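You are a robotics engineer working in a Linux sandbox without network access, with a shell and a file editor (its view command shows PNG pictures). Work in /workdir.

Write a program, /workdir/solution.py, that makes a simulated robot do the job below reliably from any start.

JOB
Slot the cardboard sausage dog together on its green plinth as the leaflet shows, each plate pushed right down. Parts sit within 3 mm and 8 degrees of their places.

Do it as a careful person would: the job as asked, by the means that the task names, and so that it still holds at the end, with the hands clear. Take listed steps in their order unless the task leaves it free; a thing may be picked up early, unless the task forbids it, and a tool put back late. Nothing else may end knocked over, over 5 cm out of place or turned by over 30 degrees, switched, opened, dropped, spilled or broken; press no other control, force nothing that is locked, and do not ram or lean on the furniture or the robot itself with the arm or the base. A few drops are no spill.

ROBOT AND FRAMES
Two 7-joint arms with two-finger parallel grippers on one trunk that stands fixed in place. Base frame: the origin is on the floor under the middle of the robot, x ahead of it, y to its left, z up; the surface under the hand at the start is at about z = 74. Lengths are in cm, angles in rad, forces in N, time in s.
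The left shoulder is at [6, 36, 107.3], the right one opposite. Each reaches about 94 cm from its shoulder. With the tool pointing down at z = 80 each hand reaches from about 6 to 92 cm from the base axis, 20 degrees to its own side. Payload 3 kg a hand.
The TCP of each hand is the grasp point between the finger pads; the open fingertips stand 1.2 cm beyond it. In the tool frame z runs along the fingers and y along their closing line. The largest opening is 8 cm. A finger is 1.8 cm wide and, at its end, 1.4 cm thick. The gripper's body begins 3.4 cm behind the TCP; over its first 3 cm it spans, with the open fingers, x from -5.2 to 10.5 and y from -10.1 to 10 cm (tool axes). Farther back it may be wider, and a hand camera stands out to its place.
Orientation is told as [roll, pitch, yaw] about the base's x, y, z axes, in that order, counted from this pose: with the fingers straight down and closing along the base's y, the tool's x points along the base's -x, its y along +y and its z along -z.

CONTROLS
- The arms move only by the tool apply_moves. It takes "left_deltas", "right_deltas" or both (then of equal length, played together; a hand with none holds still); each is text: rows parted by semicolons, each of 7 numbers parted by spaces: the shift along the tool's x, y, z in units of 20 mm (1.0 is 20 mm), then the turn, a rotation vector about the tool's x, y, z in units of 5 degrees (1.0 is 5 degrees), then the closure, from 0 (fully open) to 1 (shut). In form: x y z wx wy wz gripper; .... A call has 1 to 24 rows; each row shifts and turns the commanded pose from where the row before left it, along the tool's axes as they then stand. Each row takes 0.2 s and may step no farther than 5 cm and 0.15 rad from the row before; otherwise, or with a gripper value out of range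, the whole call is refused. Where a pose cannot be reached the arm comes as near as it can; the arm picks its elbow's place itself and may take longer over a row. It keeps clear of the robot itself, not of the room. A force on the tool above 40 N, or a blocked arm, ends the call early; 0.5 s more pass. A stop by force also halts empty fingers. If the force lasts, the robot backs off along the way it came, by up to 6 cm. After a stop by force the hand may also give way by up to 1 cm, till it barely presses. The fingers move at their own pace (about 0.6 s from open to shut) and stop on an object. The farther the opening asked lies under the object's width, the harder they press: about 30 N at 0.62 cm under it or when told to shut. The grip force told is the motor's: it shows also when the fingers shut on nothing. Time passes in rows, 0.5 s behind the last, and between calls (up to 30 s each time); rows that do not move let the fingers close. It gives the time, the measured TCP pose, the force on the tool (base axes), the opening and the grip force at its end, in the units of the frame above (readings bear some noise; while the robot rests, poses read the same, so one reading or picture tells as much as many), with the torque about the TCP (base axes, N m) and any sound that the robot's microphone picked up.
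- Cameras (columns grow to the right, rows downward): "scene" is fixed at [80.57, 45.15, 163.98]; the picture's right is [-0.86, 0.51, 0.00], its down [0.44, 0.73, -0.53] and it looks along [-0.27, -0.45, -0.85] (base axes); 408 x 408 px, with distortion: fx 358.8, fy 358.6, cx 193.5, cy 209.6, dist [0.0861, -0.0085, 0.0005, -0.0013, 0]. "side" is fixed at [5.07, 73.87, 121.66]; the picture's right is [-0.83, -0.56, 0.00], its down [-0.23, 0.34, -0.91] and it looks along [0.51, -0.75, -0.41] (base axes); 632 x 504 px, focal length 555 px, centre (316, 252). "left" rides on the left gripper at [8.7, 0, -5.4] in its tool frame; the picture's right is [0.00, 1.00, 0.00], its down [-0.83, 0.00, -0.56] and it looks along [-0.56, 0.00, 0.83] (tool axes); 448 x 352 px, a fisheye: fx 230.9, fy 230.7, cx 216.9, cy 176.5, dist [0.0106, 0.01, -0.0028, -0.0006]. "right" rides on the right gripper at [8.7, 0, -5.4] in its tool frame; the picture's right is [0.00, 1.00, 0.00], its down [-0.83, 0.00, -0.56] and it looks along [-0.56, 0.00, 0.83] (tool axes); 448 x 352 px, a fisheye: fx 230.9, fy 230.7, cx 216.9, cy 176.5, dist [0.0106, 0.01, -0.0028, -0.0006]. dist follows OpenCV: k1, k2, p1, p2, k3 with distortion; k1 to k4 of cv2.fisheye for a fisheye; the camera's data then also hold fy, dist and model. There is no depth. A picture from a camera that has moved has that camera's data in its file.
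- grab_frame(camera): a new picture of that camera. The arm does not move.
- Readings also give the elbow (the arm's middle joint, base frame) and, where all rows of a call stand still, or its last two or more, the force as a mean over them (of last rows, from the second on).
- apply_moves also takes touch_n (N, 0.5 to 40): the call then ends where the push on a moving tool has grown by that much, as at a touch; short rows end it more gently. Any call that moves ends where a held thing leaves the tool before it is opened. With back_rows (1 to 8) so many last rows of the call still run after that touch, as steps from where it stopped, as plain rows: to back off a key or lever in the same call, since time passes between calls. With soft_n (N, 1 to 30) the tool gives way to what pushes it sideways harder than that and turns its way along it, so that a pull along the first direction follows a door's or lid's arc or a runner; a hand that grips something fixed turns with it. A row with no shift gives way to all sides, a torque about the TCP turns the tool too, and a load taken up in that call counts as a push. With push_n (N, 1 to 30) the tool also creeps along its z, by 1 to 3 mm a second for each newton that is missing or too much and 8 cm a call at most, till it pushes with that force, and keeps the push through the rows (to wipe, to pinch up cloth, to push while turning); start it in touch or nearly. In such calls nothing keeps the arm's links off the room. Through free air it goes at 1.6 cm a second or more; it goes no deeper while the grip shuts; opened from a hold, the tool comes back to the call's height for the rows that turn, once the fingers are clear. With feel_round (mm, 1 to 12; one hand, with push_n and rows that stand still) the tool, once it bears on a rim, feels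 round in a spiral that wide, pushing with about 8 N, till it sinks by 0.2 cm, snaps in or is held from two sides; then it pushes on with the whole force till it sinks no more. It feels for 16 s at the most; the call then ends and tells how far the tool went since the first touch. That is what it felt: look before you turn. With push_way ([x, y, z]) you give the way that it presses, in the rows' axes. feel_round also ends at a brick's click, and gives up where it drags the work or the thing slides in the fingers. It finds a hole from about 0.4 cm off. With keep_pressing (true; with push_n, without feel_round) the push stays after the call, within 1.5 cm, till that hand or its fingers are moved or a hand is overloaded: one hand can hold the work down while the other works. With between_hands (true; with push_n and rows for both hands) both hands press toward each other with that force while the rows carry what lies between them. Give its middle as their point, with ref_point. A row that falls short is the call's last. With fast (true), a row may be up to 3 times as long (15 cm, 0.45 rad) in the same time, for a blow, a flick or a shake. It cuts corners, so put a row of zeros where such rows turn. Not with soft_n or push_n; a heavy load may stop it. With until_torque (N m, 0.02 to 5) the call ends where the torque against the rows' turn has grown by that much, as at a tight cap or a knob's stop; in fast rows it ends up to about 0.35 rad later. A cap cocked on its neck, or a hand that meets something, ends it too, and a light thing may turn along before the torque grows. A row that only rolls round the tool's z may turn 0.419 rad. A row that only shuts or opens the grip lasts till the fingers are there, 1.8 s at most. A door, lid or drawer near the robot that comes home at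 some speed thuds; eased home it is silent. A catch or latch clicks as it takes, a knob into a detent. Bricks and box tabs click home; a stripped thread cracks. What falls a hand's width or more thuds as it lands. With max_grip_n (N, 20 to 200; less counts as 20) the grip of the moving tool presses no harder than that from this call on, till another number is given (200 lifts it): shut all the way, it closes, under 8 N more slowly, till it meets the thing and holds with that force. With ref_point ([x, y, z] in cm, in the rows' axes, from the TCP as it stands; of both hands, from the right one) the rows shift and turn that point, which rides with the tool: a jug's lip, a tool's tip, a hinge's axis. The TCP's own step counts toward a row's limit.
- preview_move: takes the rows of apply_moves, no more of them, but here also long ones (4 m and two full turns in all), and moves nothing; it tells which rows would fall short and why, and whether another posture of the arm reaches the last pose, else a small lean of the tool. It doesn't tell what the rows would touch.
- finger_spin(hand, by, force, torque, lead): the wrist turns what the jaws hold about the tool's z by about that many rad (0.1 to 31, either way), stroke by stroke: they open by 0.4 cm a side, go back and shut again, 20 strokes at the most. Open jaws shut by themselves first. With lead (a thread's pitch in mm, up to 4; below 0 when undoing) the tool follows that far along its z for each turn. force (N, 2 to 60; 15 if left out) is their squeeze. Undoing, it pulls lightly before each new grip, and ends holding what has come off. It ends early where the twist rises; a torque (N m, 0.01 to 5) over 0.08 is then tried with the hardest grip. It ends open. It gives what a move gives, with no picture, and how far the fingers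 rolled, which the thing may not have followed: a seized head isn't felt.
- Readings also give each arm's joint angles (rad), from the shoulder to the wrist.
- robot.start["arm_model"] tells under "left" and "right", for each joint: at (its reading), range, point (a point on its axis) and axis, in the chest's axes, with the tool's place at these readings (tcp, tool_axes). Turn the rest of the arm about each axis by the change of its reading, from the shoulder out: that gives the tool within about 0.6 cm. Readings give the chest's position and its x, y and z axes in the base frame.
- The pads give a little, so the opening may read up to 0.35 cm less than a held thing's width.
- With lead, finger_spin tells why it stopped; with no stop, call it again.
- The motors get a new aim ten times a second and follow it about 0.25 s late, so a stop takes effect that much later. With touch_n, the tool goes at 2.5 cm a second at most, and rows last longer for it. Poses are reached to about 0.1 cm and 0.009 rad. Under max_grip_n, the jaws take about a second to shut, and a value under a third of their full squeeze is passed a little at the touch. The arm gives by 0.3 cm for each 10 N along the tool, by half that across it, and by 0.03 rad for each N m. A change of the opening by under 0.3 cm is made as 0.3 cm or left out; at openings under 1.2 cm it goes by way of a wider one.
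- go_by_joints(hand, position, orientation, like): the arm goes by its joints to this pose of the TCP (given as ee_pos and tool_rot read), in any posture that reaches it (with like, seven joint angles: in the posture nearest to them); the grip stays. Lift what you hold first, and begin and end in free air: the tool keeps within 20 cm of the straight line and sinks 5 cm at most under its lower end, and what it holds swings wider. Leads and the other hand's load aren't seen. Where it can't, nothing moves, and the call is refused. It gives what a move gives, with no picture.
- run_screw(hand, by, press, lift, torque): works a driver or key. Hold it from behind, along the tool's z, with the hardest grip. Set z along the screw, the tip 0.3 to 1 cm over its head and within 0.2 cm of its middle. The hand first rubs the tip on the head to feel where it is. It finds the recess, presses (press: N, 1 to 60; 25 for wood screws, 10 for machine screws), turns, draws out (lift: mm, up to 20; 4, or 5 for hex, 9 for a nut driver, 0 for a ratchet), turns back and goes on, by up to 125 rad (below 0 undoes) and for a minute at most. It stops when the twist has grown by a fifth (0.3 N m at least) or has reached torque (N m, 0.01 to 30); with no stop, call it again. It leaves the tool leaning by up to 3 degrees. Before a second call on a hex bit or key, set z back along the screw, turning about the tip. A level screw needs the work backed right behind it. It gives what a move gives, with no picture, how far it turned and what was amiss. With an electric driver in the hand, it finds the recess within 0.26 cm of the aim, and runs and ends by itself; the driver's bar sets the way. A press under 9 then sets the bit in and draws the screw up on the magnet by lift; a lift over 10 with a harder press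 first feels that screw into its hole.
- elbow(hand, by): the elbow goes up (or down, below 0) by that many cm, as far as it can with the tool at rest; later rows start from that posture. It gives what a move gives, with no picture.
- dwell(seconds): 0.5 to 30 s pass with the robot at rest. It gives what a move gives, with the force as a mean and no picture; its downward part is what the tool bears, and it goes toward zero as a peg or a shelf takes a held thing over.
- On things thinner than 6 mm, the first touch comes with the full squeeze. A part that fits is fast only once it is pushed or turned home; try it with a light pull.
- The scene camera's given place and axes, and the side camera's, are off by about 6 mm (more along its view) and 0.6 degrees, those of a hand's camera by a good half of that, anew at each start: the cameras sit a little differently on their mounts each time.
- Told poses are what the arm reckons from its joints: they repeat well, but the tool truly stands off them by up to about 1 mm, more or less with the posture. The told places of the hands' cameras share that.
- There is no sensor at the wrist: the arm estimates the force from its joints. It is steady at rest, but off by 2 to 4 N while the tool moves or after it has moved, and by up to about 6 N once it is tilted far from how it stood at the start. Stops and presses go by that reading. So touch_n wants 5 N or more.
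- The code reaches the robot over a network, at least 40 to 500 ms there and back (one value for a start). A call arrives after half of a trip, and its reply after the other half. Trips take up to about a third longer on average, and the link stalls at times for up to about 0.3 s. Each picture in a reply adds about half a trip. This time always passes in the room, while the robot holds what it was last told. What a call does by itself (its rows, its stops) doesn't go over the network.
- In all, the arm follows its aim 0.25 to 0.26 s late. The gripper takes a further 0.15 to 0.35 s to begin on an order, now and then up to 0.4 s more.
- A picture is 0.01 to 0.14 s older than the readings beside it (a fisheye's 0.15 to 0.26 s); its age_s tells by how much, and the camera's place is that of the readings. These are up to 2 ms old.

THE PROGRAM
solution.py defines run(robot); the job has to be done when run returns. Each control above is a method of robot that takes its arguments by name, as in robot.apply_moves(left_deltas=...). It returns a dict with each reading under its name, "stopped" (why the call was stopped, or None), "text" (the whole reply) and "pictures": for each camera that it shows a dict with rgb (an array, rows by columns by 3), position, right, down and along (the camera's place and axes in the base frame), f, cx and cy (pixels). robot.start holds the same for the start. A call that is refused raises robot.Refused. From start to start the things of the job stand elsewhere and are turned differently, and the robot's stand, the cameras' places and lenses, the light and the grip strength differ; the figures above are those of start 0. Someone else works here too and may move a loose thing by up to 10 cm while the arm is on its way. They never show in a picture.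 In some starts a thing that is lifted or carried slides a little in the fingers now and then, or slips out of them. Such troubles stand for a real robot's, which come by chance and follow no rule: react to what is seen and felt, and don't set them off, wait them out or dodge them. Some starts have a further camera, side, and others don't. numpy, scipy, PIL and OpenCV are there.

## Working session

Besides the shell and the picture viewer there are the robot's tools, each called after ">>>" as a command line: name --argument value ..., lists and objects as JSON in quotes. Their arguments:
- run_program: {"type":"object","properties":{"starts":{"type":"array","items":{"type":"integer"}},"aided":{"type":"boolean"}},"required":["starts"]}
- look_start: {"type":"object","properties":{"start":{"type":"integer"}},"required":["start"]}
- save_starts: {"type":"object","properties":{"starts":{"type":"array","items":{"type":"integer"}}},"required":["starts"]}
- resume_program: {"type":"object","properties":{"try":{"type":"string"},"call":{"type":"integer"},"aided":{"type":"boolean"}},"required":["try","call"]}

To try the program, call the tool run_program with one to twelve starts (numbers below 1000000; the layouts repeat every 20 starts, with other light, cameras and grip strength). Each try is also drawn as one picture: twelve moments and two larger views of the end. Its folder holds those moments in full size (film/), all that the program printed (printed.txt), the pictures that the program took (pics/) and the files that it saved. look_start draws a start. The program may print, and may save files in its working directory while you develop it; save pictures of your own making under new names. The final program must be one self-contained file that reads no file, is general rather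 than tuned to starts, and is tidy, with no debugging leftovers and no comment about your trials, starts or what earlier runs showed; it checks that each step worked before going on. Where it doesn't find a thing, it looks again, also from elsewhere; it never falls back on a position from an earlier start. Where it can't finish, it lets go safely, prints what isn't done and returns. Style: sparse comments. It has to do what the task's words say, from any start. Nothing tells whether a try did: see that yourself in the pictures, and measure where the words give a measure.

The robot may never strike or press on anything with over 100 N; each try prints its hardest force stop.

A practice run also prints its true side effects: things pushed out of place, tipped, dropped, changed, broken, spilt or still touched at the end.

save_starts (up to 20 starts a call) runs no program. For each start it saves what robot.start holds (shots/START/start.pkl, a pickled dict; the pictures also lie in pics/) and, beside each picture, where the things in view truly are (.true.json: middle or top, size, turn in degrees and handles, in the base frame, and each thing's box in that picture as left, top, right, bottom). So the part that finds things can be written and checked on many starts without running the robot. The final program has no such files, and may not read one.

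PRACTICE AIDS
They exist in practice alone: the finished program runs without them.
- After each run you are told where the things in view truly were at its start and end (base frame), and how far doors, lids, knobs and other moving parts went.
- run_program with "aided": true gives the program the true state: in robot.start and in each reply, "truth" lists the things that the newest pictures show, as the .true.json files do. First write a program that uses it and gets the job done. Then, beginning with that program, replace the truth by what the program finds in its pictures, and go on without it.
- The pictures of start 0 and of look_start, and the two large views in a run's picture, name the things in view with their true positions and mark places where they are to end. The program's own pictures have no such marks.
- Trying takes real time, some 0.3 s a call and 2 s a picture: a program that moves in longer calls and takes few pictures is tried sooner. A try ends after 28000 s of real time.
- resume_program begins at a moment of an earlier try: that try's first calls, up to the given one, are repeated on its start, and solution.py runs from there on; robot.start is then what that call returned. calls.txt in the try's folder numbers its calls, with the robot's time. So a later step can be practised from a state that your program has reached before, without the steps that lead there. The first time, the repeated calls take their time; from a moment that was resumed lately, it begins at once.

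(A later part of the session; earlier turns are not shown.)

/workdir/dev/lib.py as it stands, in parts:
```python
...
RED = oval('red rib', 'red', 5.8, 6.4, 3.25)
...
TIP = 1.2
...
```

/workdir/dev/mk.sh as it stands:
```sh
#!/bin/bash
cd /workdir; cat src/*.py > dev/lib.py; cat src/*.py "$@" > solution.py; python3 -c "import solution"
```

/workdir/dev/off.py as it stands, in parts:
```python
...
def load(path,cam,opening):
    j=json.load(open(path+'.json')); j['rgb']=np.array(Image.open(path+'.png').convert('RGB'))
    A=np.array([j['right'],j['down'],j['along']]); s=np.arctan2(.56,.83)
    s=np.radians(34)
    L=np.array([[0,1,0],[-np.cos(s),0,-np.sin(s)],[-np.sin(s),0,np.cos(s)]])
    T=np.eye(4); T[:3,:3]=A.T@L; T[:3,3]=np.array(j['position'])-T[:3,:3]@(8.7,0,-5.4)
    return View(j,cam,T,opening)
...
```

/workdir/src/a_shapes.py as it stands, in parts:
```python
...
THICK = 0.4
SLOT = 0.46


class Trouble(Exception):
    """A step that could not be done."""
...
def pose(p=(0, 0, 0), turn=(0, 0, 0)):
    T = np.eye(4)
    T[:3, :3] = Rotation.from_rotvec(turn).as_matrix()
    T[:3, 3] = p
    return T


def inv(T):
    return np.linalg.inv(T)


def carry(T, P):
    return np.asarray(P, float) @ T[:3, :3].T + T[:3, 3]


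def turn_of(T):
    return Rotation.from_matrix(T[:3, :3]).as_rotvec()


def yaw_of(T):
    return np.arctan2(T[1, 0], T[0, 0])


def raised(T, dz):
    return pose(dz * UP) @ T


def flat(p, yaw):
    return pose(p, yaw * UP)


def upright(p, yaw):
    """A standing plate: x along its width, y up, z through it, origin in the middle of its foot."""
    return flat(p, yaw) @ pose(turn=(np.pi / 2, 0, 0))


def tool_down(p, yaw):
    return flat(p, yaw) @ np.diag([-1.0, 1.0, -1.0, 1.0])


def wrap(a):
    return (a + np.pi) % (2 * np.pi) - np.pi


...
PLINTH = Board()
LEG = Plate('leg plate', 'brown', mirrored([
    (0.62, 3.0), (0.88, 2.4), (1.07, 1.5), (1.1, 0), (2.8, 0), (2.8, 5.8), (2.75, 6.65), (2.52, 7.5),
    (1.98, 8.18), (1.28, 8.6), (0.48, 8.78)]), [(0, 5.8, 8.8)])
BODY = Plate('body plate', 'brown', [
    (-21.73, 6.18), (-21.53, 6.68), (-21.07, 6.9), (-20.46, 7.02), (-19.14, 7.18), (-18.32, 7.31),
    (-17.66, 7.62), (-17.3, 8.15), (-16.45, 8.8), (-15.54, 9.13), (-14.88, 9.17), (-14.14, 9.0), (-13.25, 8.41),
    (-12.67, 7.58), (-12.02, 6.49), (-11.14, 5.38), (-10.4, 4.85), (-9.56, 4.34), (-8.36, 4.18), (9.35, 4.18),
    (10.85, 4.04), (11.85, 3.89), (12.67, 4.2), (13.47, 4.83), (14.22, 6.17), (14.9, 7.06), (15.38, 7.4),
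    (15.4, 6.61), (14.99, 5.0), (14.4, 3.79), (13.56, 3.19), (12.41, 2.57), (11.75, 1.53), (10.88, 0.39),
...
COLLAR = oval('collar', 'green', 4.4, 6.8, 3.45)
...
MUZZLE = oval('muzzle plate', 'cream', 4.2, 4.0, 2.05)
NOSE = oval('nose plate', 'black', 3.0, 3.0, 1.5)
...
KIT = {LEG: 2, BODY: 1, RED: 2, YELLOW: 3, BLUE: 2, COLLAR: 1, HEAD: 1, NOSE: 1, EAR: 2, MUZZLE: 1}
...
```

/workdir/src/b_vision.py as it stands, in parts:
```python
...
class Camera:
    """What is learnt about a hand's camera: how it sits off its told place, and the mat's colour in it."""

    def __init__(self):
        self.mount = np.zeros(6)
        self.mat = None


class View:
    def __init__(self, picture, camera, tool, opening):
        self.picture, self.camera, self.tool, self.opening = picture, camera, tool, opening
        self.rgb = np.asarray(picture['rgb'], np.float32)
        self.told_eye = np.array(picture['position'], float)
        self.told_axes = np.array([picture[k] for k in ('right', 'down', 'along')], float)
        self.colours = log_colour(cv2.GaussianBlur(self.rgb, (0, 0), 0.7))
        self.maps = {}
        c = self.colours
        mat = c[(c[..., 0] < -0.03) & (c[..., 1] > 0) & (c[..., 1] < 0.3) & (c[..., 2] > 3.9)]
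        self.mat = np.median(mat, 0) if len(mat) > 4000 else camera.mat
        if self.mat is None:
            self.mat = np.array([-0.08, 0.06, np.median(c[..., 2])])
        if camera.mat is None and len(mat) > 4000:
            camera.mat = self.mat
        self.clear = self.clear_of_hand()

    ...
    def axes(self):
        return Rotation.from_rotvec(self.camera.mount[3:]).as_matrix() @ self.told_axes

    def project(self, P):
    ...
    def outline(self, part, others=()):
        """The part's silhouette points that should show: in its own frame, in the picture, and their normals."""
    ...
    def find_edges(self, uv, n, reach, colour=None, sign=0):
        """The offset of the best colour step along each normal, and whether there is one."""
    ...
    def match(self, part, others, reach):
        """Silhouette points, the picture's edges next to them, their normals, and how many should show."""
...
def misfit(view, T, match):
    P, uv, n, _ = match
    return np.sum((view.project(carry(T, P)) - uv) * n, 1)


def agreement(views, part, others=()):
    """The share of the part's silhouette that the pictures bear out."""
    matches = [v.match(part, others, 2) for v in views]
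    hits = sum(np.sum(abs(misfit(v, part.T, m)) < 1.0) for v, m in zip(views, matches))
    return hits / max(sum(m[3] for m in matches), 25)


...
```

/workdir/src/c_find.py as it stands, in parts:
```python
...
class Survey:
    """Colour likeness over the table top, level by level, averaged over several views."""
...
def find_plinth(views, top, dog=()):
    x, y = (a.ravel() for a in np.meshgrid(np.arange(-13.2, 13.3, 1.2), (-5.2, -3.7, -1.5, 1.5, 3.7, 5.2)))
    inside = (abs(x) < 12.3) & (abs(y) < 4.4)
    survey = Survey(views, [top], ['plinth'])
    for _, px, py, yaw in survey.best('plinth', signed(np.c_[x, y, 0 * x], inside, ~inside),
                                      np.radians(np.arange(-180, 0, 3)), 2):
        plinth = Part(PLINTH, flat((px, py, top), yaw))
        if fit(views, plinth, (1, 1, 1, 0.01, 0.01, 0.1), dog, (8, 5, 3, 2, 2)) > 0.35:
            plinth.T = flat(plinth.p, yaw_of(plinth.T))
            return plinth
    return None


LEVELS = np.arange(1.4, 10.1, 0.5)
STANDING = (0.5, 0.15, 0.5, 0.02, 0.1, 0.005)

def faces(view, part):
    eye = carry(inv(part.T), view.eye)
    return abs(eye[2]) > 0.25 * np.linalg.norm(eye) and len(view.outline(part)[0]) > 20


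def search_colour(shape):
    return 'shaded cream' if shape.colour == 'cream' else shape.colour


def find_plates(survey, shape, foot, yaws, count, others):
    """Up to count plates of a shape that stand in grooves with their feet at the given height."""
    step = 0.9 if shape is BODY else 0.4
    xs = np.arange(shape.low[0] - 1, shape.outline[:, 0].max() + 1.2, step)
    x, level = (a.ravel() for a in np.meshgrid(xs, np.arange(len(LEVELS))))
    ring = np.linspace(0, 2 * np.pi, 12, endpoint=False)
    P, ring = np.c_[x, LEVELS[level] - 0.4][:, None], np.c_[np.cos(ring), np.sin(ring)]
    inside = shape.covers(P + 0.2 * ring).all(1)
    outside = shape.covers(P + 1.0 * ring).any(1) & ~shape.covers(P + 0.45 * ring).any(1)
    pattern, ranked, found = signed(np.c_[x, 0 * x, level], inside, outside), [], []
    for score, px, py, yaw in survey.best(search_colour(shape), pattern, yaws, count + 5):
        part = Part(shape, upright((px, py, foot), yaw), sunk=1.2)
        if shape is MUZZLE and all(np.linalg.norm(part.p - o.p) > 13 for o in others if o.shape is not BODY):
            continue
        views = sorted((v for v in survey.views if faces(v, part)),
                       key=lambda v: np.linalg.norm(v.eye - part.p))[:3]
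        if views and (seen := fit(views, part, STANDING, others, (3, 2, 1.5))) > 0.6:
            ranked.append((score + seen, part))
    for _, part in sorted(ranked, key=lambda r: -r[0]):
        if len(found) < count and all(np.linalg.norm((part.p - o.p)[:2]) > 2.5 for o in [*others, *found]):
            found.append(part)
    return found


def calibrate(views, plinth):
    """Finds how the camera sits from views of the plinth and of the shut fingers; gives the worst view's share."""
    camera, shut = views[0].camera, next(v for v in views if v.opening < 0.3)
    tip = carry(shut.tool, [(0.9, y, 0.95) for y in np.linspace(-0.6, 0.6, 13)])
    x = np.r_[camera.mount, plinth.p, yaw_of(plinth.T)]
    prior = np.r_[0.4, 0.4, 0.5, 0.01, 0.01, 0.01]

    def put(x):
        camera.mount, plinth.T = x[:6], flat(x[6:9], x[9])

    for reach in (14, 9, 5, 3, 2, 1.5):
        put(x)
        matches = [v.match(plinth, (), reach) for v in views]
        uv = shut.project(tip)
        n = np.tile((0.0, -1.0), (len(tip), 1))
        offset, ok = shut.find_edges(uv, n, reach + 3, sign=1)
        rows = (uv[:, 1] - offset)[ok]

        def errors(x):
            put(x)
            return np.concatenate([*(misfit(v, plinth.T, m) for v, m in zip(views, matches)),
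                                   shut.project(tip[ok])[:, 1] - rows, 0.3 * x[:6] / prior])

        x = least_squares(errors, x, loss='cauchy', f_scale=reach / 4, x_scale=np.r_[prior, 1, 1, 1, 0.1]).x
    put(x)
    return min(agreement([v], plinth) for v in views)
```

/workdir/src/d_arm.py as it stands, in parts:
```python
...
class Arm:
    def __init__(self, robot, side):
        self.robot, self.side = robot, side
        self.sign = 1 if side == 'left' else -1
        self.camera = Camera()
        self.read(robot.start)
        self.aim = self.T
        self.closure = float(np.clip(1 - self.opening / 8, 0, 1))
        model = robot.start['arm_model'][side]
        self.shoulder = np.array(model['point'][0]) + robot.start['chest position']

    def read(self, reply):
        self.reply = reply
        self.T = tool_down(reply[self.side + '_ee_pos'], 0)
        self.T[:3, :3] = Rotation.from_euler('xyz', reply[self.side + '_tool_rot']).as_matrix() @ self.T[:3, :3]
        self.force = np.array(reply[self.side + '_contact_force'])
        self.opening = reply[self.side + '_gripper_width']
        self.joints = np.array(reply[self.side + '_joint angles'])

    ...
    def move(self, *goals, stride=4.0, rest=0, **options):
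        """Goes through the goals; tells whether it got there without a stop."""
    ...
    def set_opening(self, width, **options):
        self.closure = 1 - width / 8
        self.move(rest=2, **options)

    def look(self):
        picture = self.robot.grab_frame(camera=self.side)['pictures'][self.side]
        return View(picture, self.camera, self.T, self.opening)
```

View /tmp/a.png

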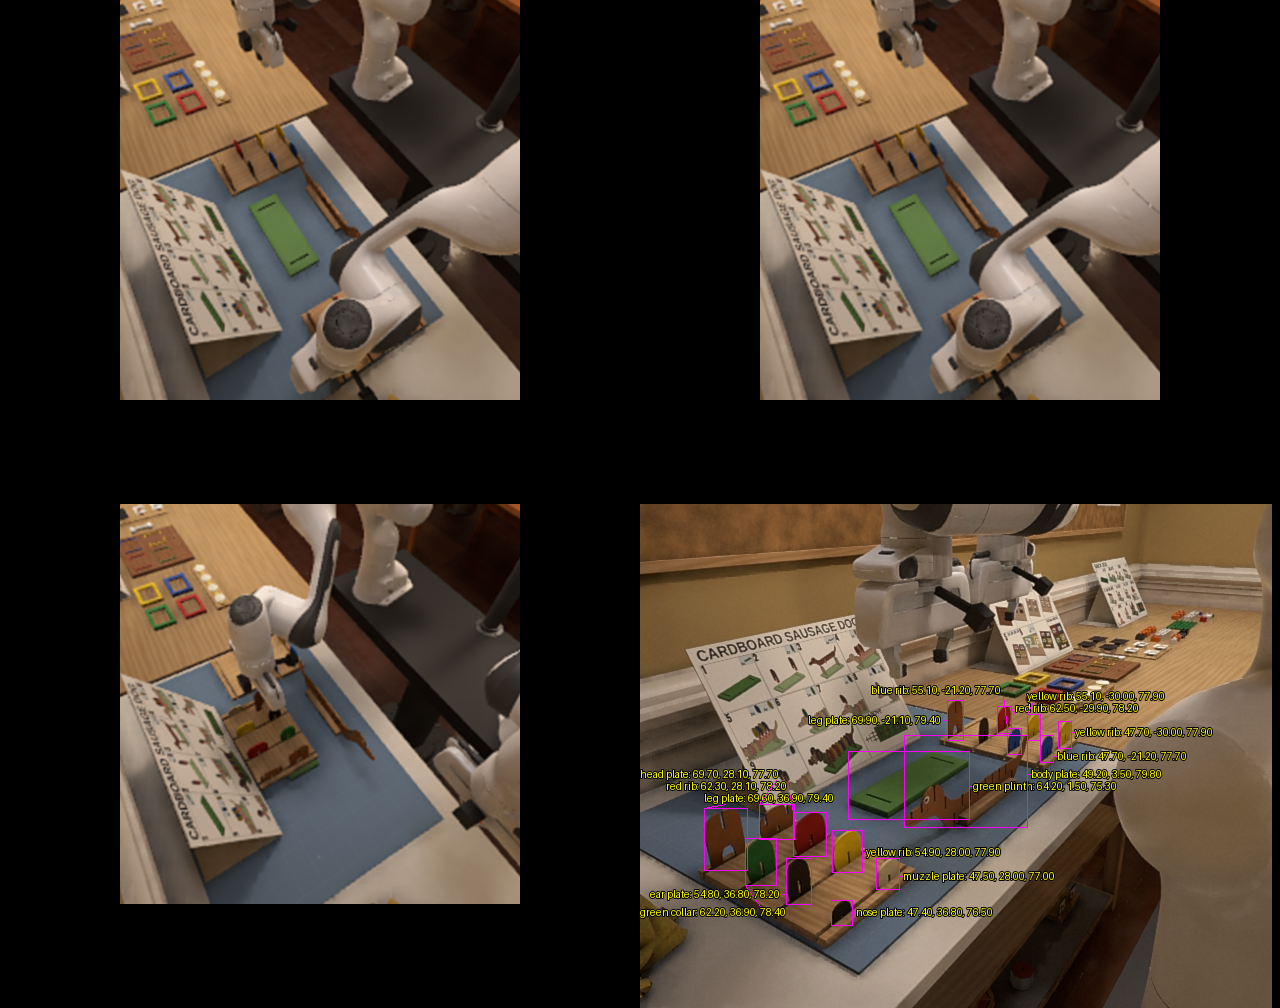

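```bash
cd /workdir && python3 - <<'EOF'
import re
s=open('src/b_vision.py').read()
s=s.replace('''    """What is learnt about a hand's camera: how it sits off its told place, and the mat's colour in it."""

    def __init__(self):
        self.mount = np.zeros(6)
        self.mat = None
''','''    """What is known of a hand's camera: its told place, how it sits off that, and the mat's colour in it."""

    def __init__(self, picture, tool):
        self.place = carry(inv(tool), picture['position'])
        self.mount = np.zeros(6)
        self.mat = None
''')
s=s.replace("self.told_eye = np.array(picture['position'], float)","self.told_eye = carry(tool, camera.place)")
i=s.index('def agreement')
s=s[:i]+'''def faces(view, part):
    """Whether the view shows the part from the side; edge on, its outline is not to be trusted."""
    eye = carry(inv(part.T), view.eye)
    return abs(eye[2]) > 0.2 * np.linalg.norm(eye)


def match_all(views, parts, others, reach):
    return [(v, p, v.match(p, [*parts, *others], reach)) for v in views for p in parts if faces(v, p)]


def agreement(views, parts, others=()):
    """The share of the parts' silhouettes that the pictures bear out."""
    matches = match_all(views, parts, others, 2)
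    hits = sum(np.sum(abs(misfit(v, p.T, m)) < 1.0) for v, p, m in matches)
    return hits / max(sum(m[3] for _, _, m in matches), 25)


def fit(views, parts, spread, others=(), reaches=(5, 3, 2, 1.5), frame=None):
    """Moves the parts as one onto the pictures' edges; spread is the freedom along and about the frame's axes."""
    frame = parts[0].T if frame is None else frame
    starts = {p: inv(frame) @ p.T for p in parts}
    spread, x = np.array(spread, float), np.zeros(6)

    def placed(x):
        return frame @ pose(x[:3] * spread[:3], x[3:] * spread[3:])

    for reach in reaches:
        matches = match_all(views, parts, others, reach)

        def errors(x):
            T = placed(x)
            return np.concatenate([[], *(misfit(v, T @ starts[p], m) for v, p, m in matches)])

        for _ in range(4):
            r = errors(x)
            J = np.stack([(errors(x + 1e-3 * e) - r) / 1e-3 for e in np.eye(6)], 1)
            w = 1.5 / (1 + (r / (0.3 * reach)) ** 2)
            x = x - np.linalg.solve(J.T @ (J * w[:, None]) + np.eye(6), J.T @ (w * r) + x)
        for p in parts:
            p.T = placed(x) @ starts[p]
    return agreement(views, parts, others)
'''
open('src/b_vision.py','w').write(s)

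s=open('src/c_find.py').read()
s=s.replace("fit(views, plinth, (1, 1","fit(views, [plinth], (1, 1")
s=s.replace('''def faces(view, part):
    eye = carry(inv(part.T), view.eye)
    return abs(eye[2]) > 0.25 * np.linalg.norm(eye) and len(view.outline(part)[0]) > 20


''','')
s=s.replace("if faces(v, part)),","if faces(v, part) and len(v.outline(part)[0]) > 20),")
s=s.replace("fit(views, part, STANDING","fit(views, [part], STANDING")
i=s.index('def calibrate')
s=s[:i]+'''def calibrate(views, plinth):
    """Finds how the camera sits from views of the plinth and of the shut fingers; gives the worst view's share."""
    camera, shut = views[0].camera, next(v for v in views if v.opening < 0.3)
    along = np.linspace(-0.6, 0.6, 12)
    pads = [(0.9, y, TIP) for y in along] + [(0.9, 0.86 * s, z) for s in (1, -1) for z in along]
    pads, outward = carry(shut.tool, pads), np.repeat([(0.0, -1.0), (1.0, 0.0), (-1.0, 0.0)], len(along), 0)
    x = np.r_[camera.mount, plinth.p, yaw_of(plinth.T)]
    prior = np.r_[0.4, 0.4, 0.5, 0.01, 0.01, 0.01]

    def put(x):
        camera.mount, plinth.T = x[:6], flat(x[6:9], x[9])

    for reach in (14, 9, 5, 3, 2, 1.5):
        put(x)
        matches = [v.match(plinth, (), reach) for v in views]
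        uv = shut.project(pads)
        offset, ok = shut.find_edges(uv, outward, reach + 3, sign=1)
        edges = uv + offset[:, None] * outward
        ok[len(along):] &= reach <= 5

        def errors(x):
            put(x)
            return np.concatenate([*(misfit(v, plinth.T, m) for v, m in zip(views, matches)),
                                   np.sum((shut.project(pads) - edges) * outward, 1)[ok], 0.3 * x[:6] / prior])

        x = least_squares(errors, x, loss='cauchy', f_scale=reach / 4, x_scale=np.r_[prior, 1, 1, 1, 0.1]).x
    put(x)
    return min(agreement([v], [plinth]) for v in views)
'''
open('src/c_find.py','w').write(s)

s=open('src/a_shapes.py').read()
s=s.replace("SLOT = 0.46\n","SLOT = 0.46\nTIP = 0.95\n")
open('src/a_shapes.py','w').write(s)

s=open('src/d_arm.py').read()
s=s.replace('''        self.camera = Camera()
        self.read(robot.start)
''','''        self.read(robot.start)
        self.camera = Camera(robot.start['pictures'][side], self.T)
''')
s=s.replace('''        picture = self.robot.grab_frame(camera=self.side)['pictures'][self.side]
        return View(picture, self.camera, self.T, self.opening)
''','''        self.read(self.robot.grab_frame(camera=self.side))
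        return View(self.reply['pictures'][self.side], self.camera, self.T, self.opening)
''')
open('src/d_arm.py','w').write(s)
EOF
cat > src/e_job.py <<'EOF'


# ---------------------------------------------------------------- the job

FLIP = pose(turn=(0, np.pi, 0))
# how a plate is held: the fingers' offset from its middle, and how far they reach down over it
HOLDS = {LEG: (0, 1.9), BODY: (0, 1.9), COLLAR: (1.4, 1.9), MUZZLE: (1.35, 1.6), NOSE: (1.2, 1.0)}
ON_TABLE = (0.3, 0.05, 0.3, 0.004, 0.03, 0.002)


def grip_of(shape):
    offset, depth = HOLDS.get(shape, (0, 1.4))
    top = 4.2 if shape is BODY else shape.height
    return pose((offset, top - depth + TIP, 0), (np.pi / 2, 0, 0))


def crossing(host, slot, shape):
    """Where a plate sits when it is right down in a slot of the host."""
    x, end, _ = host.shape.slots[slot]
    return host.T @ pose((x, end - shape.slots[0][1], 0), (0, -np.pi / 2, 0))


def levelled(T):
    return upright(T[:3, 3], yaw_of(T))


def turned(T, yaw):
    return flat(T[:3, 3], yaw) @ pose(-T[:3, 3]) @ T


class Job:
    def __init__(self, robot):
        self.robot = robot
        self.arms = self.left, self.right = Arm(robot, 'left'), Arm(robot, 'right')
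        self.plinth, self.floor = None, 74.3
        self.waiting, self.dog = [], []

    @property
    def high(self):
        return self.floor + 22.5

    def go(self, arm, *goals, **options):
        if not arm.move(*goals, **options):
            raise Trouble(f'the {arm.side} arm did not get there: ' + str(arm.reply['stopped']) + arm.reply['text'][-500:])

    def travel(self, arm, goal, height=None, **options):
        z = max(self.high if height is None else height, goal[2, 3])
        self.go(arm, raised(arm.aim, max(z - arm.aim[2, 3], 0)), raised(goal, z - goal[2, 3]), goal, **options)

    def view_from(self, arm, goal, height=None):
        self.travel(arm, goal, height, rest=1)
        return arm.look()

    def park(self, arm):
        self.travel(arm, tool_down((48, arm.sign * 42 + 4, self.floor + 27), 0))

    def within_reach(self, arm, p, radius=73):
        d = (p - arm.shoulder)[:2]
        return arm.shoulder[:2] + d * min(1, radius / np.linalg.norm(d))

    def survey(self):
        views = [self.view_from(arm, tool_down((46, arm.sign * 28 + 4, self.floor + 27.5), 0)) for arm in self.arms]
        self.plinth = find_plinth(views, self.floor + PLINTH.HEIGHT)
        x, y, top = self.plinth.p
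        views, tops = [], []
        for arm in self.arms:
            for dx in (-24, -10):
                views.append(self.view_from(arm, tool_down((x + dx, y + 29 * arm.sign, top + 17), 0), top + 17))
            shots = [self.view_from(arm, tool_down((44, y + 8 * arm.sign, top + 17), 0), 0)]
            views += shots
            over = self.within_reach(arm, self.plinth.p)
            for yaw, z in ((-1.57, 17), (-0.8, 14), (0.8, 14)):
                shots.append(self.view_from(arm, tool_down((*over, top + z), yaw * arm.sign), 0))
            arm.closure = 1
            shots.append(self.view_from(arm, tool_down((x - 6, y, top + 7), 0), top + 12))
            arm.closure = 0.75
            seen = calibrate(shots, self.plinth)
            note('cal', seen, arm.camera.mount, self.plinth.p)
            tops.append(self.plinth.p[2])
            self.park(arm)
        self.floor = np.mean(tops) - PLINTH.HEIGHT
        survey = Survey(views, self.floor + LEVELS, {search_colour(s) for s in KIT})
        for shape, count in KIT.items():
            yaws = np.radians(np.arange(-102, -77, 2 if shape is BODY else 6))
            self.waiting += find_plates(survey, shape, self.floor + (0.6 if shape is BODY else 0.4), yaws, count, self.waiting)
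        note(len(self.waiting), 'parts')

    def settle(self, arm, goal, point=(0, 0, 0)):
        """Brings a point of the tool to where the goal has it, against the play in the joints."""
        for _ in range(5):
            error = carry(goal, point) - carry(arm.T, point)
            if np.linalg.norm(error[:2]) < 0.035:
                break
            arm.move(pose((*0.6 * error[:2], 0)) @ arm.aim)
        return error

    def take(self, arm, part):
        shape, others = part.shape, self.waiting + self.dog
        grip = grip_of(shape)
        if part.T[1, 0] * arm.sign < 0:
            if shape is BODY:
                grip = FLIP @ grip
            else:
                part.T = part.T @ FLIP
        arm.closure = 0.75
        x, y, _ = (part.T @ grip)[:3, 3]
        ahead, z = wrap(2 * yaw_of(part.T) + np.pi) / 2, self.floor + 11.7
        views = [self.view_from(arm, tool_down((x - 3, y, z), ahead + arm.sign * yaw), height)
                 for yaw, height in ((0.6, None), (-0.6, z))]
        before = part.T
        seen = fit(views, [part], (0.3, 0.1, 0.3, 0.015, 0.04, 0.003), others, frame=part.T @ pose((0, 0.5, 0)))
        note('take', shape.name, round(seen, 2), (inv(before) @ part.T)[:3, 3], turn_of(inv(before) @ part.T))
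        truth(arm, part)
        goal = levelled(part.T) @ grip
        self.go(arm, raised(goal, z - goal[2, 3]))
        self.go(arm, raised(goal, 2.2), goal, stride=1.5)
        self.settle(arm, goal)
        arm.set_opening(0)
        part.held = inv(grip)
        part.held[[0, 2], 3] = (inv(arm.T) @ levelled(part.T))[[0, 2], 3]
        note('  gripped', arm.opening, part.held[:3, 3])
        start, swing = arm.aim, 0.005 if shape is BODY else 0.018
        self.go(arm, *(raised(turned(start, swing * (-1) ** k), 0.18 * k) for k in range(7) for _ in range(3)),
                raised(start, 1.5), raised(start, 2.2), raised(start, 3))
        self.waiting.remove(part)
        part.sunk = 0

    def check_hold(self, arm, part, view):
        part.T = view.tool @ part.held

    def measure_dog(self, arm, views, part):
        others = []
        if len(self.dog) < 3:
            seen = fit(views, [self.plinth], (0.3, 0.3, 0.05, 0.001, 0.001, 0.03), self.dog)
            return seen
EOF
cat > dev/harness.py <<'EOF'

import pickle,time,base64,zlib,copyreg,io
np.set_printoptions(precision=2,suppress=True,linewidth=200)
SHAPES={s.name:s for s in (*KIT,PLINTH)}
def shape_by(n): return SHAPES[n]
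class Proxy:
    def __init__(s,r,n=0): s.r=r; s.n=n; s.start=r.start; s.Refused=r.Refused; s.truth={}; s.t=0
    def __getattr__(s,k):
        f=getattr(s.r,k)
        def g(**kw):
            s.n+=1; out=f(**kw); s.t=out.get('t',s.t)
            if out.get('truth'): s.truth=out['truth']
            if out.get('sound'): print('   SOUND',s.n,out['sound'])
            return out
        return g
PX=None; VIEWS=[]
def note(*a): print(f'[{PX.n}]',*[round(x,2) if isinstance(x,float) else x for x in a])
class Pk(pickle.Pickler):
    def persistent_id(s,o):
        if isinstance(o,(Plate,Board)): return o.name
        if isinstance(o,Proxy): return 'robot'
        if isinstance(o,dict) and 'text' in o: return 'reply'
        if isinstance(o,Part): return None
        return None
    def reducer_override(s,o):
        if type(o).__name__ in('Job','Arm','Camera','Part','View'): return (Obj,(type(o).__name__,),o.__dict__)
        return NotImplemented
def Obj(n): return object.__new__(globals()[n])
class Up(pickle.Unpickler):
    def persistent_load(s,n): return PX if n=='robot' else {} if n=='reply' else SHAPES[n]
    def find_class(s,m,n): return Obj if n=='Obj' else super().find_class(m,n)
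def dump(o,name):
    import sys,types
    m=sys.modules.setdefault(Obj.__module__,types.ModuleType(Obj.__module__)); m.Obj=Obj
    with open(name,'wb') as f: Pk(f).dump(o)
def checkpoint(J): dump((J,PX.n),f'ck_{PX.n:04d}.pkl'); note('checkpoint')
def restore(robot,blob):
    global PX
    PX=Proxy(robot); J,PX.n=Up(io.BytesIO(base64.b64decode(blob))).load()
    for a in J.arms: a.read(robot.start)
    return J
def begin(robot):
    global PX
    PX=Proxy(robot); return Job(PX)
_look=Arm.look
def look(arm):
    v=_look(arm)
    dump(dict(pic={**v.picture,'rgb':None},rgb=zlib.compress(np.asarray(v.picture['rgb'],np.uint8).tobytes()),tool=v.tool,opening=v.opening,side=arm.side,truth=arm.reply.get('truth'),camera=v.camera),f'v_{PX.n:04d}.pkl')
    return v
Arm.look=look
def truth(arm,part,label='  true-est'):
    if not PX.truth: return
    sh=part.shape
    mid=(0,0,-.7) if sh is PLINTH else (*((sh.outline.min(0)+sh.outline.max(0))/2),0)
    c=carry(part.T,mid); ts=[t for t in PX.truth if sh.name in t['name']]
    if not ts: return note(label,sh.name,'no truth')
    t=min(ts,key=lambda t:np.linalg.norm(t['centre']-c))
    note(label,sh.name,t['centre']-c,'dyaw',round((t['yaw']-np.degrees(yaw_of(part.T))+90)%180-90,1),'tilt',t['tilt'],t['foot_top_z'])
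EOF
cat > dev/t_c.py <<'EOF'

def creep(arm,goal,stop,step=.3,limit=.55):
    out=[]
    while arm.aim[2,3]-goal[2,3]>stop+1e-3:
        ok=arm.move(raised(arm.aim,-min(step,arm.aim[2,3]-goal[2,3]-stop)))
        lag=arm.p[2]-arm.aim[2,3]
        out.append('%.2f:%.2f/%.0f'%(arm.p[2]-goal[2,3],lag,arm.force[2]))
        if not ok or lag>limit: break
    note('   creep',' '.join(out),(arm.p-goal[:3,3])[:2])
def hover_views(J,arm,part,goal,h):
    vs=[J.view_from(arm,turned(raised(goal,h),y),H) for y,H in ((-.9*arm.sign if abs(wrap(yaw_of(goal)+np.pi))<.8 else .9*arm.sign,None),(0,0))]
    part.T=vs[1].tool@part.held
    return vs
def run(robot):
    J=begin(robot); J.survey(); checkpoint(J)
    for arm,s in ((J.left,-9.6),(J.right,9.6)):
        leg=max((p for p in J.waiting if p.shape is LEG),key=lambda p:p.p[1]*arm.sign)
        J.take(arm,leg)
        tgt=lambda: J.plinth.T@upright((s,0,-1.4),-np.pi/2)
        vs=hover_views(J,arm,leg,tgt()@inv(leg.held),4.0); truth(arm,leg)
        note('plinth',fit(vs,[J.plinth],(.3,.3,.05,.001,.001,.02),J.dog)); truth(arm,J.plinth)
        goal=tgt()@inv(leg.held)
        J.go(arm,raised(goal,1.8),stride=1); J.settle(arm,raised(goal,1.8),leg.held[:3,3])
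        creep(arm,goal,-.4)
        arm.set_opening(1.2); J.go(arm,raised(arm.aim,5),stride=1)
        leg.T=tgt(); J.dog.append(leg); arm.look(); truth(arm,leg); truth(arm,J.plinth); J.park(arm); checkpoint(J)
EOF
dev/mk.sh dev/harness.py dev/t_c.py
```

```text
(no output)
```

>>> run_program --starts '[0]' --aided true

```text
start 0: the program crashed; ended at 2 s after 2 calls; force stops 0; side effects: none; picture: runs/011_start0/film.png
truly, at the start (base frame, cm): green plinth middle [64.2, 1.5, 75.3], turned -90.0 degrees; body plate middle [49.2, 3.5, 79.8], turned -90.0 degrees; leg plate middle [69.6, 36.9, 79.4], turned -90.0 degrees; leg plate middle [69.9, -21.1, 79.4], turned -90.0 degrees; red rib middle [62.3, 28.1, 78.2], turned -90.0 degrees; yellow rib middle [54.9, 28.0, 77.9], turned -90.0 degrees; red rib middle [62.5, -29.9, 78.2], turned -90.0 degrees; yellow rib middle [55.1, -30.0, 77.9], turned -90.0 degrees; blue rib middle [47.7, -21.2, 77.7], turned -90.0 degrees; yellow rib middle [47.7, -30.0, 77.9], turned -90.0 degrees; blue rib middle [55.1, -21.2, 77.7], turned -90.0 degrees; green collar middle [62.2, 36.9, 78.4], turned -90.0 degrees; head plate middle [69.7, 28.1, 77.7], turned -90.0 degrees; muzzle plate middle [47.5, 28.0, 77.0], turned -90.0 degrees; nose plate middle [47.4, 36.8, 76.5], turned -90.0 degrees; ear plate middle [54.8, 36.8, 78.2], turned -90.0 degrees
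truly, at the end (base frame, cm): green plinth middle [64.2, 1.5, 75.3], turned -90.0 degrees; body plate middle [49.2, 3.5, 79.8], turned -90.0 degrees; leg plate middle [69.6, 36.9, 79.4], turned -90.0 degrees; leg plate middle [69.9, -21.1, 79.4], turned -90.0 degrees; red rib middle [62.3, 28.1, 78.2], turned -90.0 degrees; yellow rib middle [54.9, 28.0, 77.9], turned -90.0 degrees; red rib middle [62.5, -29.9, 78.2], turned -90.0 degrees; yellow rib middle [55.1, -30.0, 77.9], turned -90.0 degrees; blue rib middle [47.7, -21.2, 77.7], turned -90.0 degrees; yellow rib middle [47.7, -30.0, 77.9], turned -90.0 degrees; blue rib middle [55.1, -21.2, 77.7], turned -90.0 degrees; green collar middle [62.2, 36.9, 78.4], turned -90.0 degrees; head plate middle [69.7, 28.1, 77.7], turned -90.0 degrees; muzzle plate middle [47.5, 28.0, 77.0], turned -90.0 degrees; nose plate middle [47.4, 36.8, 76.5], turned -90.0 degrees; ear plate middle [54.8, 36.8, 78.2], turned -90.0 degrees
Traceback (most recent call last):
  File "solution.py", line 802, in run
    J=begin(robot); J.survey(); checkpoint(J)
                    ~~~~~~~~^^
  File "solution.py", line 656, in survey
    views = [self.view_from(arm, tool_down((46, arm.sign * 28 + 4, self.floor + 27.5), 0)) for arm in self.arms]
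             ~~~~~~~~~~~~~~^^^^^^^^^^^^^^^^^^^^^^^^^^^^^^^^^^^^^^^^^^^^^^^^^^^^^^^^^^^^^^^
  File "solution.py", line 646, in view_from
    return arm.look()
           ~~~~~~~~^^
  File "solution.py", line 776, in look
    v=_look(arm)
  File "solution.py", line 593, in look
    self.read(self.robot.grab_frame(camera=self.side))
    ~~~~~~~~~^^^^^^^^^^^^^^^^^^^^^^^^^^^^^^^^^^^^^^^^^
  File "solution.py", line 541, in read
    self.T = tool_down(reply[self.side + '_ee_pos'], 0)
                       ~~~~~^^^^^^^^^^^^^^^^^^^^^^^
KeyError: 'left_ee_pos'
```

```bash
cd /workdir; cat runs/011_start0/printed.txt | head -12
```

```text
Traceback (most recent call last):
  File "solution.py", line 802, in run
    J=begin(robot); J.survey(); checkpoint(J)
                    ~~~~~~~~^^
  File "solution.py", line 656, in survey
    views = [self.view_from(arm, tool_down((46, arm.sign * 28 + 4, self.floor + 27.5), 0)) for arm in self.arms]
             ~~~~~~~~~~~~~~^^^^^^^^^^^^^^^^^^^^^^^^^^^^^^^^^^^^^^^^^^^^^^^^^^^^^^^^^^^^^^^
  File "solution.py", line 646, in view_from
```

```bash
cd /workdir && python3 - <<'EOF'
s=open('src/d_arm.py').read()
s=s.replace('''        self.read(self.robot.grab_frame(camera=self.side))
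        return View(self.reply['pictures'][self.side], self.camera, self.T, self.opening)
''','''        picture = self.robot.grab_frame(camera=self.side)['pictures'][self.side]
        return View(picture, self.camera, self.T, self.opening)
''')
open('src/d_arm.py','w').write(s)
s=open('dev/harness.py').read()
s=s.replace("truth=arm.reply.get('truth')","truth=PX.truth")
open('dev/harness.py','w').write(s)
EOF
dev/mk.sh dev/harness.py dev/t_c.py
```

```text
(no output)
```

>>> run_program --starts '[0]' --aided true

```text
start 0: the program ran to its end; ended at 141 s after 100 calls; force stops 0; side effects: none; picture: runs/012_start0/film.png
truly, at the start (base frame, cm): green plinth middle [64.2, 1.5, 75.3], turned -90.0 degrees; body plate middle [49.2, 3.5, 79.8], turned -90.0 degrees; leg plate middle [69.6, 36.9, 79.4], turned -90.0 degrees; leg plate middle [69.9, -21.1, 79.4], turned -90.0 degrees; red rib middle [62.3, 28.1, 78.2], turned -90.0 degrees; yellow rib middle [54.9, 28.0, 77.9], turned -90.0 degrees; red rib middle [62.5, -29.9, 78.2], turned -90.0 degrees; yellow rib middle [55.1, -30.0, 77.9], turned -90.0 degrees; blue rib middle [47.7, -21.2, 77.7], turned -90.0 degrees; yellow rib middle [47.7, -30.0, 77.9], turned -90.0 degrees; blue rib middle [55.1, -21.2, 77.7], turned -90.0 degrees; green collar middle [62.2, 36.9, 78.4], turned -90.0 degrees; head plate middle [69.7, 28.1, 77.7], turned -90.0 degrees; muzzle plate middle [47.5, 28.0, 77.0], turned -90.0 degrees; nose plate middle [47.4, 36.8, 76.5], turned -90.0 degrees; ear plate middle [54.8, 36.8, 78.2], turned -90.0 degrees
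truly, at the end (base frame, cm): green plinth middle [64.2, 1.5, 75.3], turned -90.0 degrees; body plate middle [49.2, 3.5, 79.8], turned -90.0 degrees; leg plate middle [64.2, 11.1, 79.4], turned 0.0 degrees; leg plate middle [64.3, -8.1, 79.4], turned -179.0 degrees; red rib middle [62.2, 28.0, 78.2], turned -90.0 degrees; yellow rib middle [54.8, 28.0, 77.9], turned -90.0 degrees; red rib middle [62.5, -29.9, 78.2], turned -90.0 degrees; yellow rib middle [55.1, -30.0, 77.9], turned -90.0 degrees; blue rib middle [47.7, -21.2, 77.7], turned -90.0 degrees; yellow rib middle [47.7, -30.0, 77.9], turned -90.0 degrees; blue rib middle [55.1, -21.2, 77.7], turned -90.0 degrees; green collar middle [62.2, 36.8, 78.4], turned -90.0 degrees; head plate middle [69.6, 28.0, 77.7], turned -90.0 degrees; muzzle plate middle [47.5, 28.0, 77.0], turned -90.0 degrees; nose plate middle [47.4, 36.8, 76.5], turned -90.0 degrees; ear plate middle [54.8, 36.8, 78.2], turned -90.0 degrees
[18] cal 1.0 [-0.16 -0.37  0.29  0.01 -0.01  0.  ] [64.17  1.42 76.04]
[33] cal 1.0 [-0.23  0.01  0.87  0.01 -0.   -0.  ] [64.13  1.51 76.01]
[34] 15 parts
[34] checkpoint
[38] take leg plate 0.93 [-0.01  0.03 -0.23] [ 0.03 -0.01  0.  ]
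[38]   true-est leg plate [-0.04  0.07 -0.08] dyaw 0.2 tilt 0 [75.0, 83.8]
[46]   gripped 0.39 [-0.04 -0.    7.87]
[51]   true-est leg plate [-0.03  0.05 -0.09] dyaw 0.0 tilt 0 [78.5, 87.3]
[51] plinth 0.88
[51]   true-est plinth [0.03 0.05 0.02] dyaw -0.3 tilt 0 [74.6, 76.0]
[62]    creep 1.54:0.04/-0 1.21:0.01/0 0.99:0.09/1 0.62:0.02/0 0.49:0.19/3 0.49:0.49/10 0.48:0.78/16 [ 0.09 -0.01]
[65]   true-est leg plate [0.07 0.05 0.43] dyaw -0.3 tilt 0 [75.0, 83.8]
[65]   true-est plinth [0.03 0.05 0.02] dyaw -0.3 tilt 0 [74.6, 76.0]
[66] checkpoint
[70] take leg plate 0.95 [-0.   -0.03  0.17] [-0.03 -0.01  0.  ]
[70]   true-est leg plate [ 0.08 -0.04 -0.04] dyaw -0.2 tilt 0 [75.0, 83.8]
[78]   gripped 0.39 [-0.01 -0.    7.88]
[83]   true-est leg plate [ 0.01 -0.06 -0.03] dyaw 0.5 tilt 0 [78.6, 87.4]
[83] plinth 0.71
[83]   true-est plinth [-0.01  0.03  0.08] dyaw -0.3 tilt 0 [74.6, 76.0]
[96]    creep 1.52:0.02/0 1.17:-0.03/1 0.95:0.05/1 0.56:-0.04/1 0.52:0.22/4 0.51:0.51/10 0.53:0.83/15 [0.03 0.06]
[99]   true-est leg plate [0.04 0.03 0.5 ] dyaw 0.7 tilt 0 [75.0, 83.8]
[99]   true-est plinth [-0.01  0.03  0.08] dyaw -0.3 tilt 0 [74.6, 76.0]
[100] checkpoint
```

```bash
cd /workdir; cat runs/012_start0/printed.txt | head -5
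```

```text
[18] cal 1.0 [-0.16 -0.37  0.29  0.01 -0.01  0.  ] [64.17  1.42 76.04]
[33] cal 1.0 [-0.23  0.01  0.87  0.01 -0.   -0.  ] [64.13  1.51 76.01]
[34] 15 parts
[34] checkpoint
[38] take leg plate 0.93 [-0.01  0.03 -0.23] [ 0.03 -0.01  0.  ]
```

```bash
cd /workdir && nproc; free -g | head -2; ls -l --time-style=full-iso runs/012_start0/*.pkl runs/012_start0/pics/*.png runs/012_start0/solution.py runs/012_start0/film.png| awk '{print $7,$9}' | cut -c1-8,19- | sed 's/runs.012_start0.//' | tr '\n' ' '; echo; for d in runs/00[6-9]* runs/01*; do echo $d $(stat -c %y $d/solution.py | cut -c12-19) $(stat -c %y $d/film.png | cut -c12-19) $(tail -1 $d/calls.txt); done
```

```text
2
               total        used        free      shared  buff/cache   available
Mem:               3           0           3           0           0           3
21:02:45 ck_0034.pkl 21:04:47 ck_0066.pkl 21:06:57 ck_0100.pkl 00:00:00 film.png 00:00:00 pics/000_left.png 00:00:00 pics/000_right.png 00:00:00 pics/000_scene.png 00:00:00 pics/000_side.png 00:00:00 pics/002_left.png 00:00:00 pics/004_right.png 00:00:00 pics/007_left.png 00:00:00 pics/009_left.png 00:00:00 pics/011_left.png 00:00:00 pics/014_left.png 00:00:00 pics/016_left.png 00:00:00 pics/019_left.png 00:00:00 pics/021_left.png 00:00:00 pics/025_right.png 00:00:00 pics/027_right.png 00:00:00 pics/030_right.png 00:00:00 pics/032_right.png 00:00:00 pics/035_right.png 00:00:00 pics/037_right.png 00:00:00 pics/040_right.png 00:00:00 pics/044_left.png 00:00:00 pics/046_left.png 00:00:00 pics/060_left.png 00:00:00 pics/063_left.png 00:00:00 pics/079_left.png 00:00:00 pics/083_right.png 00:00:00 pics/086_right.png 00:00:00 pics/099_right.png 00:00:00 pics/101_right.png 00:00:00 pics/119_right.png 21:01:20 solution.py 21:01:24 v_0002.pkl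 21:01:27 v_0004.pkl 21:01:31 v_0006.pkl 21:01:35 v_0008.pkl 21:01:39 v_0010.pkl 21:01:44 v_0012.pkl 21:01:48 v_0014.pkl 21:01:55 v_0016.pkl 21:01:59 v_0018.pkl 21:02:08 v_0021.pkl 21:02:11 v_0023.pkl 21:02:15 v_0025.pkl 21:02:22 v_0027.pkl 21:02:26 v_0029.pkl 21:02:31 v_0031.pkl 21:02:36 v_0033.pkl 21:02:54 v_0036.pkl 21:02:59 v_0038.pkl 21:03:47 v_0049.pkl 21:03:59 v_0051.pkl 21:04:44 v_0065.pkl 21:04:51 v_0068.pkl 21:04:55 v_0070.pkl 21:05:45 v_0081.pkl 21:05:58 v_0083.pkl 21:06:53 v_0099.pkl 
runs/006_start10 20:16:04 00:00:00 34 56.5 s apply_moves
runs/006_start13 20:16:32 00:00:00 34 45.6 s apply_moves
runs/006_start18 20:16:04 00:00:00 34 44.2 s apply_moves
runs/006_start6 20:16:05 00:00:00 34 44.5 s apply_moves
runs/006_start9 20:16:05 00:00:00 34 43.3 s apply_moves
runs/007_start0 20:23:55 00:00:00 83 121.2 s apply_moves
runs/008_start0 20:31:54 00:00:00 127 137.4 s apply_moves
runs/009_start0 20:39:09 00:00:00 126 143.7 s apply_moves
runs/010_start0 20:46:20 00:00:00 101 132.7 s apply_moves
runs/011_start0 21:00:28 00:00:00 2 2.2 s grab_frame
runs/012_start0 21:01:20 00:00:00 100 141.3 s apply_moves
```

```bash
cd /workdir && cat > dev/mkr.sh <<'EOF'
#!/bin/bash
# mkr.sh checkpoint.pkl testfile
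cd /workdir; echo "BLOB='$(base64 -w0 $1)'" > /tmp/blob.py; dev/mk.sh dev/harness.py /tmp/blob.py $2
EOF
chmod +x dev/mkr.sh
python3 - <<'EOF'
s=open('dev/t_c.py').read()
s=s[:s.index('def run')]+'''
def run(robot):
    J=restore(robot,BLOB); arm=J.left
    for l in J.dog: l.T=raised(l.T,.4)
    body=[p for p in J.waiting if p.shape is BODY][0]
    J.take(arm,body)
    tgt=lambda: J.plinth.T@upright((0,0,2.6),0)
    vs=hover_views(J,arm,body,tgt()@inv(body.held),7.0); truth(arm,body)
    note('plinth',fit(vs,[J.plinth,*J.dog],(.3,.3,.05,.001,.001,.02),[body])); truth(arm,J.plinth)
    goal=tgt()@inv(body.held)
    J.go(arm,raised(goal,5.6),stride=1); J.settle(arm,raised(goal,5.6),body.held[:3,3])
    creep(arm,goal,-.8,.45,.7)
    arm.set_opening(1.2); J.go(arm,raised(arm.aim,5),stride=1)
    body.T=tgt(); J.dog.append(body); arm.look(); truth(arm,body); checkpoint(J)
    rib=max((p for p in J.waiting if p.shape is RED),key=lambda p:p.p[1])
    J.take(arm,rib)
    tgt=lambda: crossing(body,6,RED)@FLIP
    if abs(wrap(yaw_of(tgt()@inv(rib.held))+np.pi))>1.5: tgt=lambda: crossing(body,6,RED)
    vs=hover_views(J,arm,rib,tgt()@inv(rib.held),7.0); truth(arm,rib)
    note('dog',fit(vs,J.dog[::-1],ON_TABLE,[rib])); truth(arm,body)
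    goal=tgt()@inv(rib.held)
    J.go(arm,raised(goal,5.7),stride=1); J.settle(arm,raised(goal,5.7),rib.held[:3,3])
    creep(arm,goal,1.2,.45,.7)
    arm.set_opening(1.1); J.go(arm,raised(arm.aim,2.5),stride=1)
    rib.T=tgt(); J.dog.append(rib); arm.look(); truth(arm,rib); checkpoint(J)
    arm.set_opening(0)
    goal=raised(goal,1.4); J.go(arm,raised(goal,1.6))
    creep(arm,goal,-1,.25,.8); J.go(arm,raised(arm.aim,4),stride=1); arm.look(); truth(arm,rib); truth(arm,body); checkpoint(J)
'''
open('dev/t_d.py','w').write(s)
EOF
dev/mkr.sh runs/012_start0/ck_0100.pkl dev/t_d.py
```

```text
(no output)
```

>>> resume_program --try "runs/012_start0" --call 100 --aided true

```text
start 0: the program ran to its end; ended at 240 s after 85 calls; force stops 0; side effects: none; picture: runs/013_start0/film.png
truly, at the start (base frame, cm): green plinth middle [64.2, 1.5, 75.3], turned -90.0 degrees; body plate middle [49.2, 3.5, 79.8], turned -90.0 degrees; leg plate middle [69.6, 36.9, 79.4], turned -90.0 degrees; leg plate middle [69.9, -21.1, 79.4], turned -90.0 degrees; red rib middle [62.3, 28.1, 78.2], turned -90.0 degrees; yellow rib middle [54.9, 28.0, 77.9], turned -90.0 degrees; red rib middle [62.5, -29.9, 78.2], turned -90.0 degrees; yellow rib middle [55.1, -30.0, 77.9], turned -90.0 degrees; blue rib middle [47.7, -21.2, 77.7], turned -90.0 degrees; yellow rib middle [47.7, -30.0, 77.9], turned -90.0 degrees; blue rib middle [55.1, -21.2, 77.7], turned -90.0 degrees; green collar middle [62.2, 36.9, 78.4], turned -90.0 degrees; head plate middle [69.7, 28.1, 77.7], turned -90.0 degrees; muzzle plate middle [47.5, 28.0, 77.0], turned -90.0 degrees; nose plate middle [47.4, 36.8, 76.5], turned -90.0 degrees; ear plate middle [54.8, 36.8, 78.2],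 turned -90.0 degrees
truly, at the end (base frame, cm): green plinth middle [64.2, 1.5, 75.3], turned -90.0 degrees; body plate middle [64.2, 4.6, 83.4], turned -90.0 degrees; leg plate middle [64.2, 11.1, 79.4], turned 0.0 degrees; leg plate middle [64.2, -8.1, 79.4], turned -180.0 degrees; red rib middle [64.2, 8.7, 81.0], turned 0.0 degrees; yellow rib middle [54.8, 28.0, 77.9], turned -90.0 degrees; red rib middle [62.5, -29.9, 78.2], turned -90.0 degrees; yellow rib middle [55.1, -30.0, 77.9], turned -90.0 degrees; blue rib middle [47.7, -21.2, 77.7], turned -90.0 degrees; yellow rib middle [47.7, -30.0, 77.9], turned -90.0 degrees; blue rib middle [55.1, -21.2, 77.7], turned -90.0 degrees; green collar middle [62.2, 36.8, 78.4], turned -90.0 degrees; head plate middle [69.6, 28.0, 77.7], turned -90.0 degrees; muzzle plate middle [47.5, 28.0, 77.0], turned -90.0 degrees; nose plate middle [47.4, 36.8, 76.5], turned -90.0 degrees; ear plate middle [54.8, 36.8, 78.2], turned -90.0 degrees
[104] take body plate 0.96 [ 0.04  0.02 -0.05] [ 0. -0.  0.]
[104]   true-est body plate [ 0.03 -0.03 -0.05] dyaw -0.1 tilt 0 [75.2, 84.4]
[112]   gripped 0.37 [-0.04 -0.    3.28]
[117]   true-est body plate [ 0.02 -0.02 -0.06] dyaw -0.1 tilt 0 [85.4, 94.7]
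[117] plinth 0.69
[117]   true-est plinth [ 0.    0.06 -0.04] dyaw -0.1 tilt 0 [74.6, 76.0]
[137]    creep 5.18:0.03/0 4.69:-0.01/1 4.23:-0.02/1 3.79:-0.01/1 3.28:-0.07/2 2.92:0.02/2 2.44:-0.01/1 1.94:-0.06/1 1.51:-0.04/1 1.01:-0.09/1 0.62:-0.03/2 0.22:0.02/2 0.20:0.45/11 0.17:0.87/18 [ 0.04 -0.13]
[140]   true-est body plate [ 0.01 -0.02  0.18] dyaw -0.1 tilt 0 [78.8, 88.0]
[140] checkpoint
[144] take red rib 0.95 [-0.01 -0.01 -0.11] [0.02 0.   0.  ]
[144]   true-est red rib [-0.07  0.02  0.04] dyaw 0.1 tilt 0 [75.0, 81.4]
[152]   gripped 0.37 [ 0.07 -0.    5.9 ]
[157]   true-est red rib [-0.03  0.01  0.1 ] dyaw 0.4 tilt 0 [84.6, 91.0]
[157] dog 0.8
[157]   true-est body plate [-0.   -0.03 -0.01] dyaw 0.1 tilt 0 [78.8, 88.0]
[169]    creep 5.15:-0.10/2 4.67:-0.13/2 4.30:-0.05/2 3.83:-0.07/2 3.45:0.00/2 2.86:-0.14/1 2.43:-0.12/1 2.05:-0.05/0 1.58:-0.07/1 1.11:-0.09/2 [0.   0.01]
[172]   true-est red rib [-0.01  0.03  0.04] dyaw 0.1 tilt 0 [77.8, 84.2]
[172] checkpoint
[183]    creep 1.28:-0.07/2 1.03:-0.07/2 0.78:-0.07/2 0.57:-0.03/2 0.38:0.03/4 0.36:0.26/9 0.34:0.49/13 0.32:0.72/16 0.29:0.94/20 [ 0.06 -0.04]
[185]   true-est red rib [-0.01  0.03  0.04] dyaw 0.1 tilt 0 [77.8, 84.2]
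[185]   true-est body plate [-0.   -0.03 -0.01] dyaw 0.1 tilt 0 [78.8, 88.0]
[185] checkpoint
```

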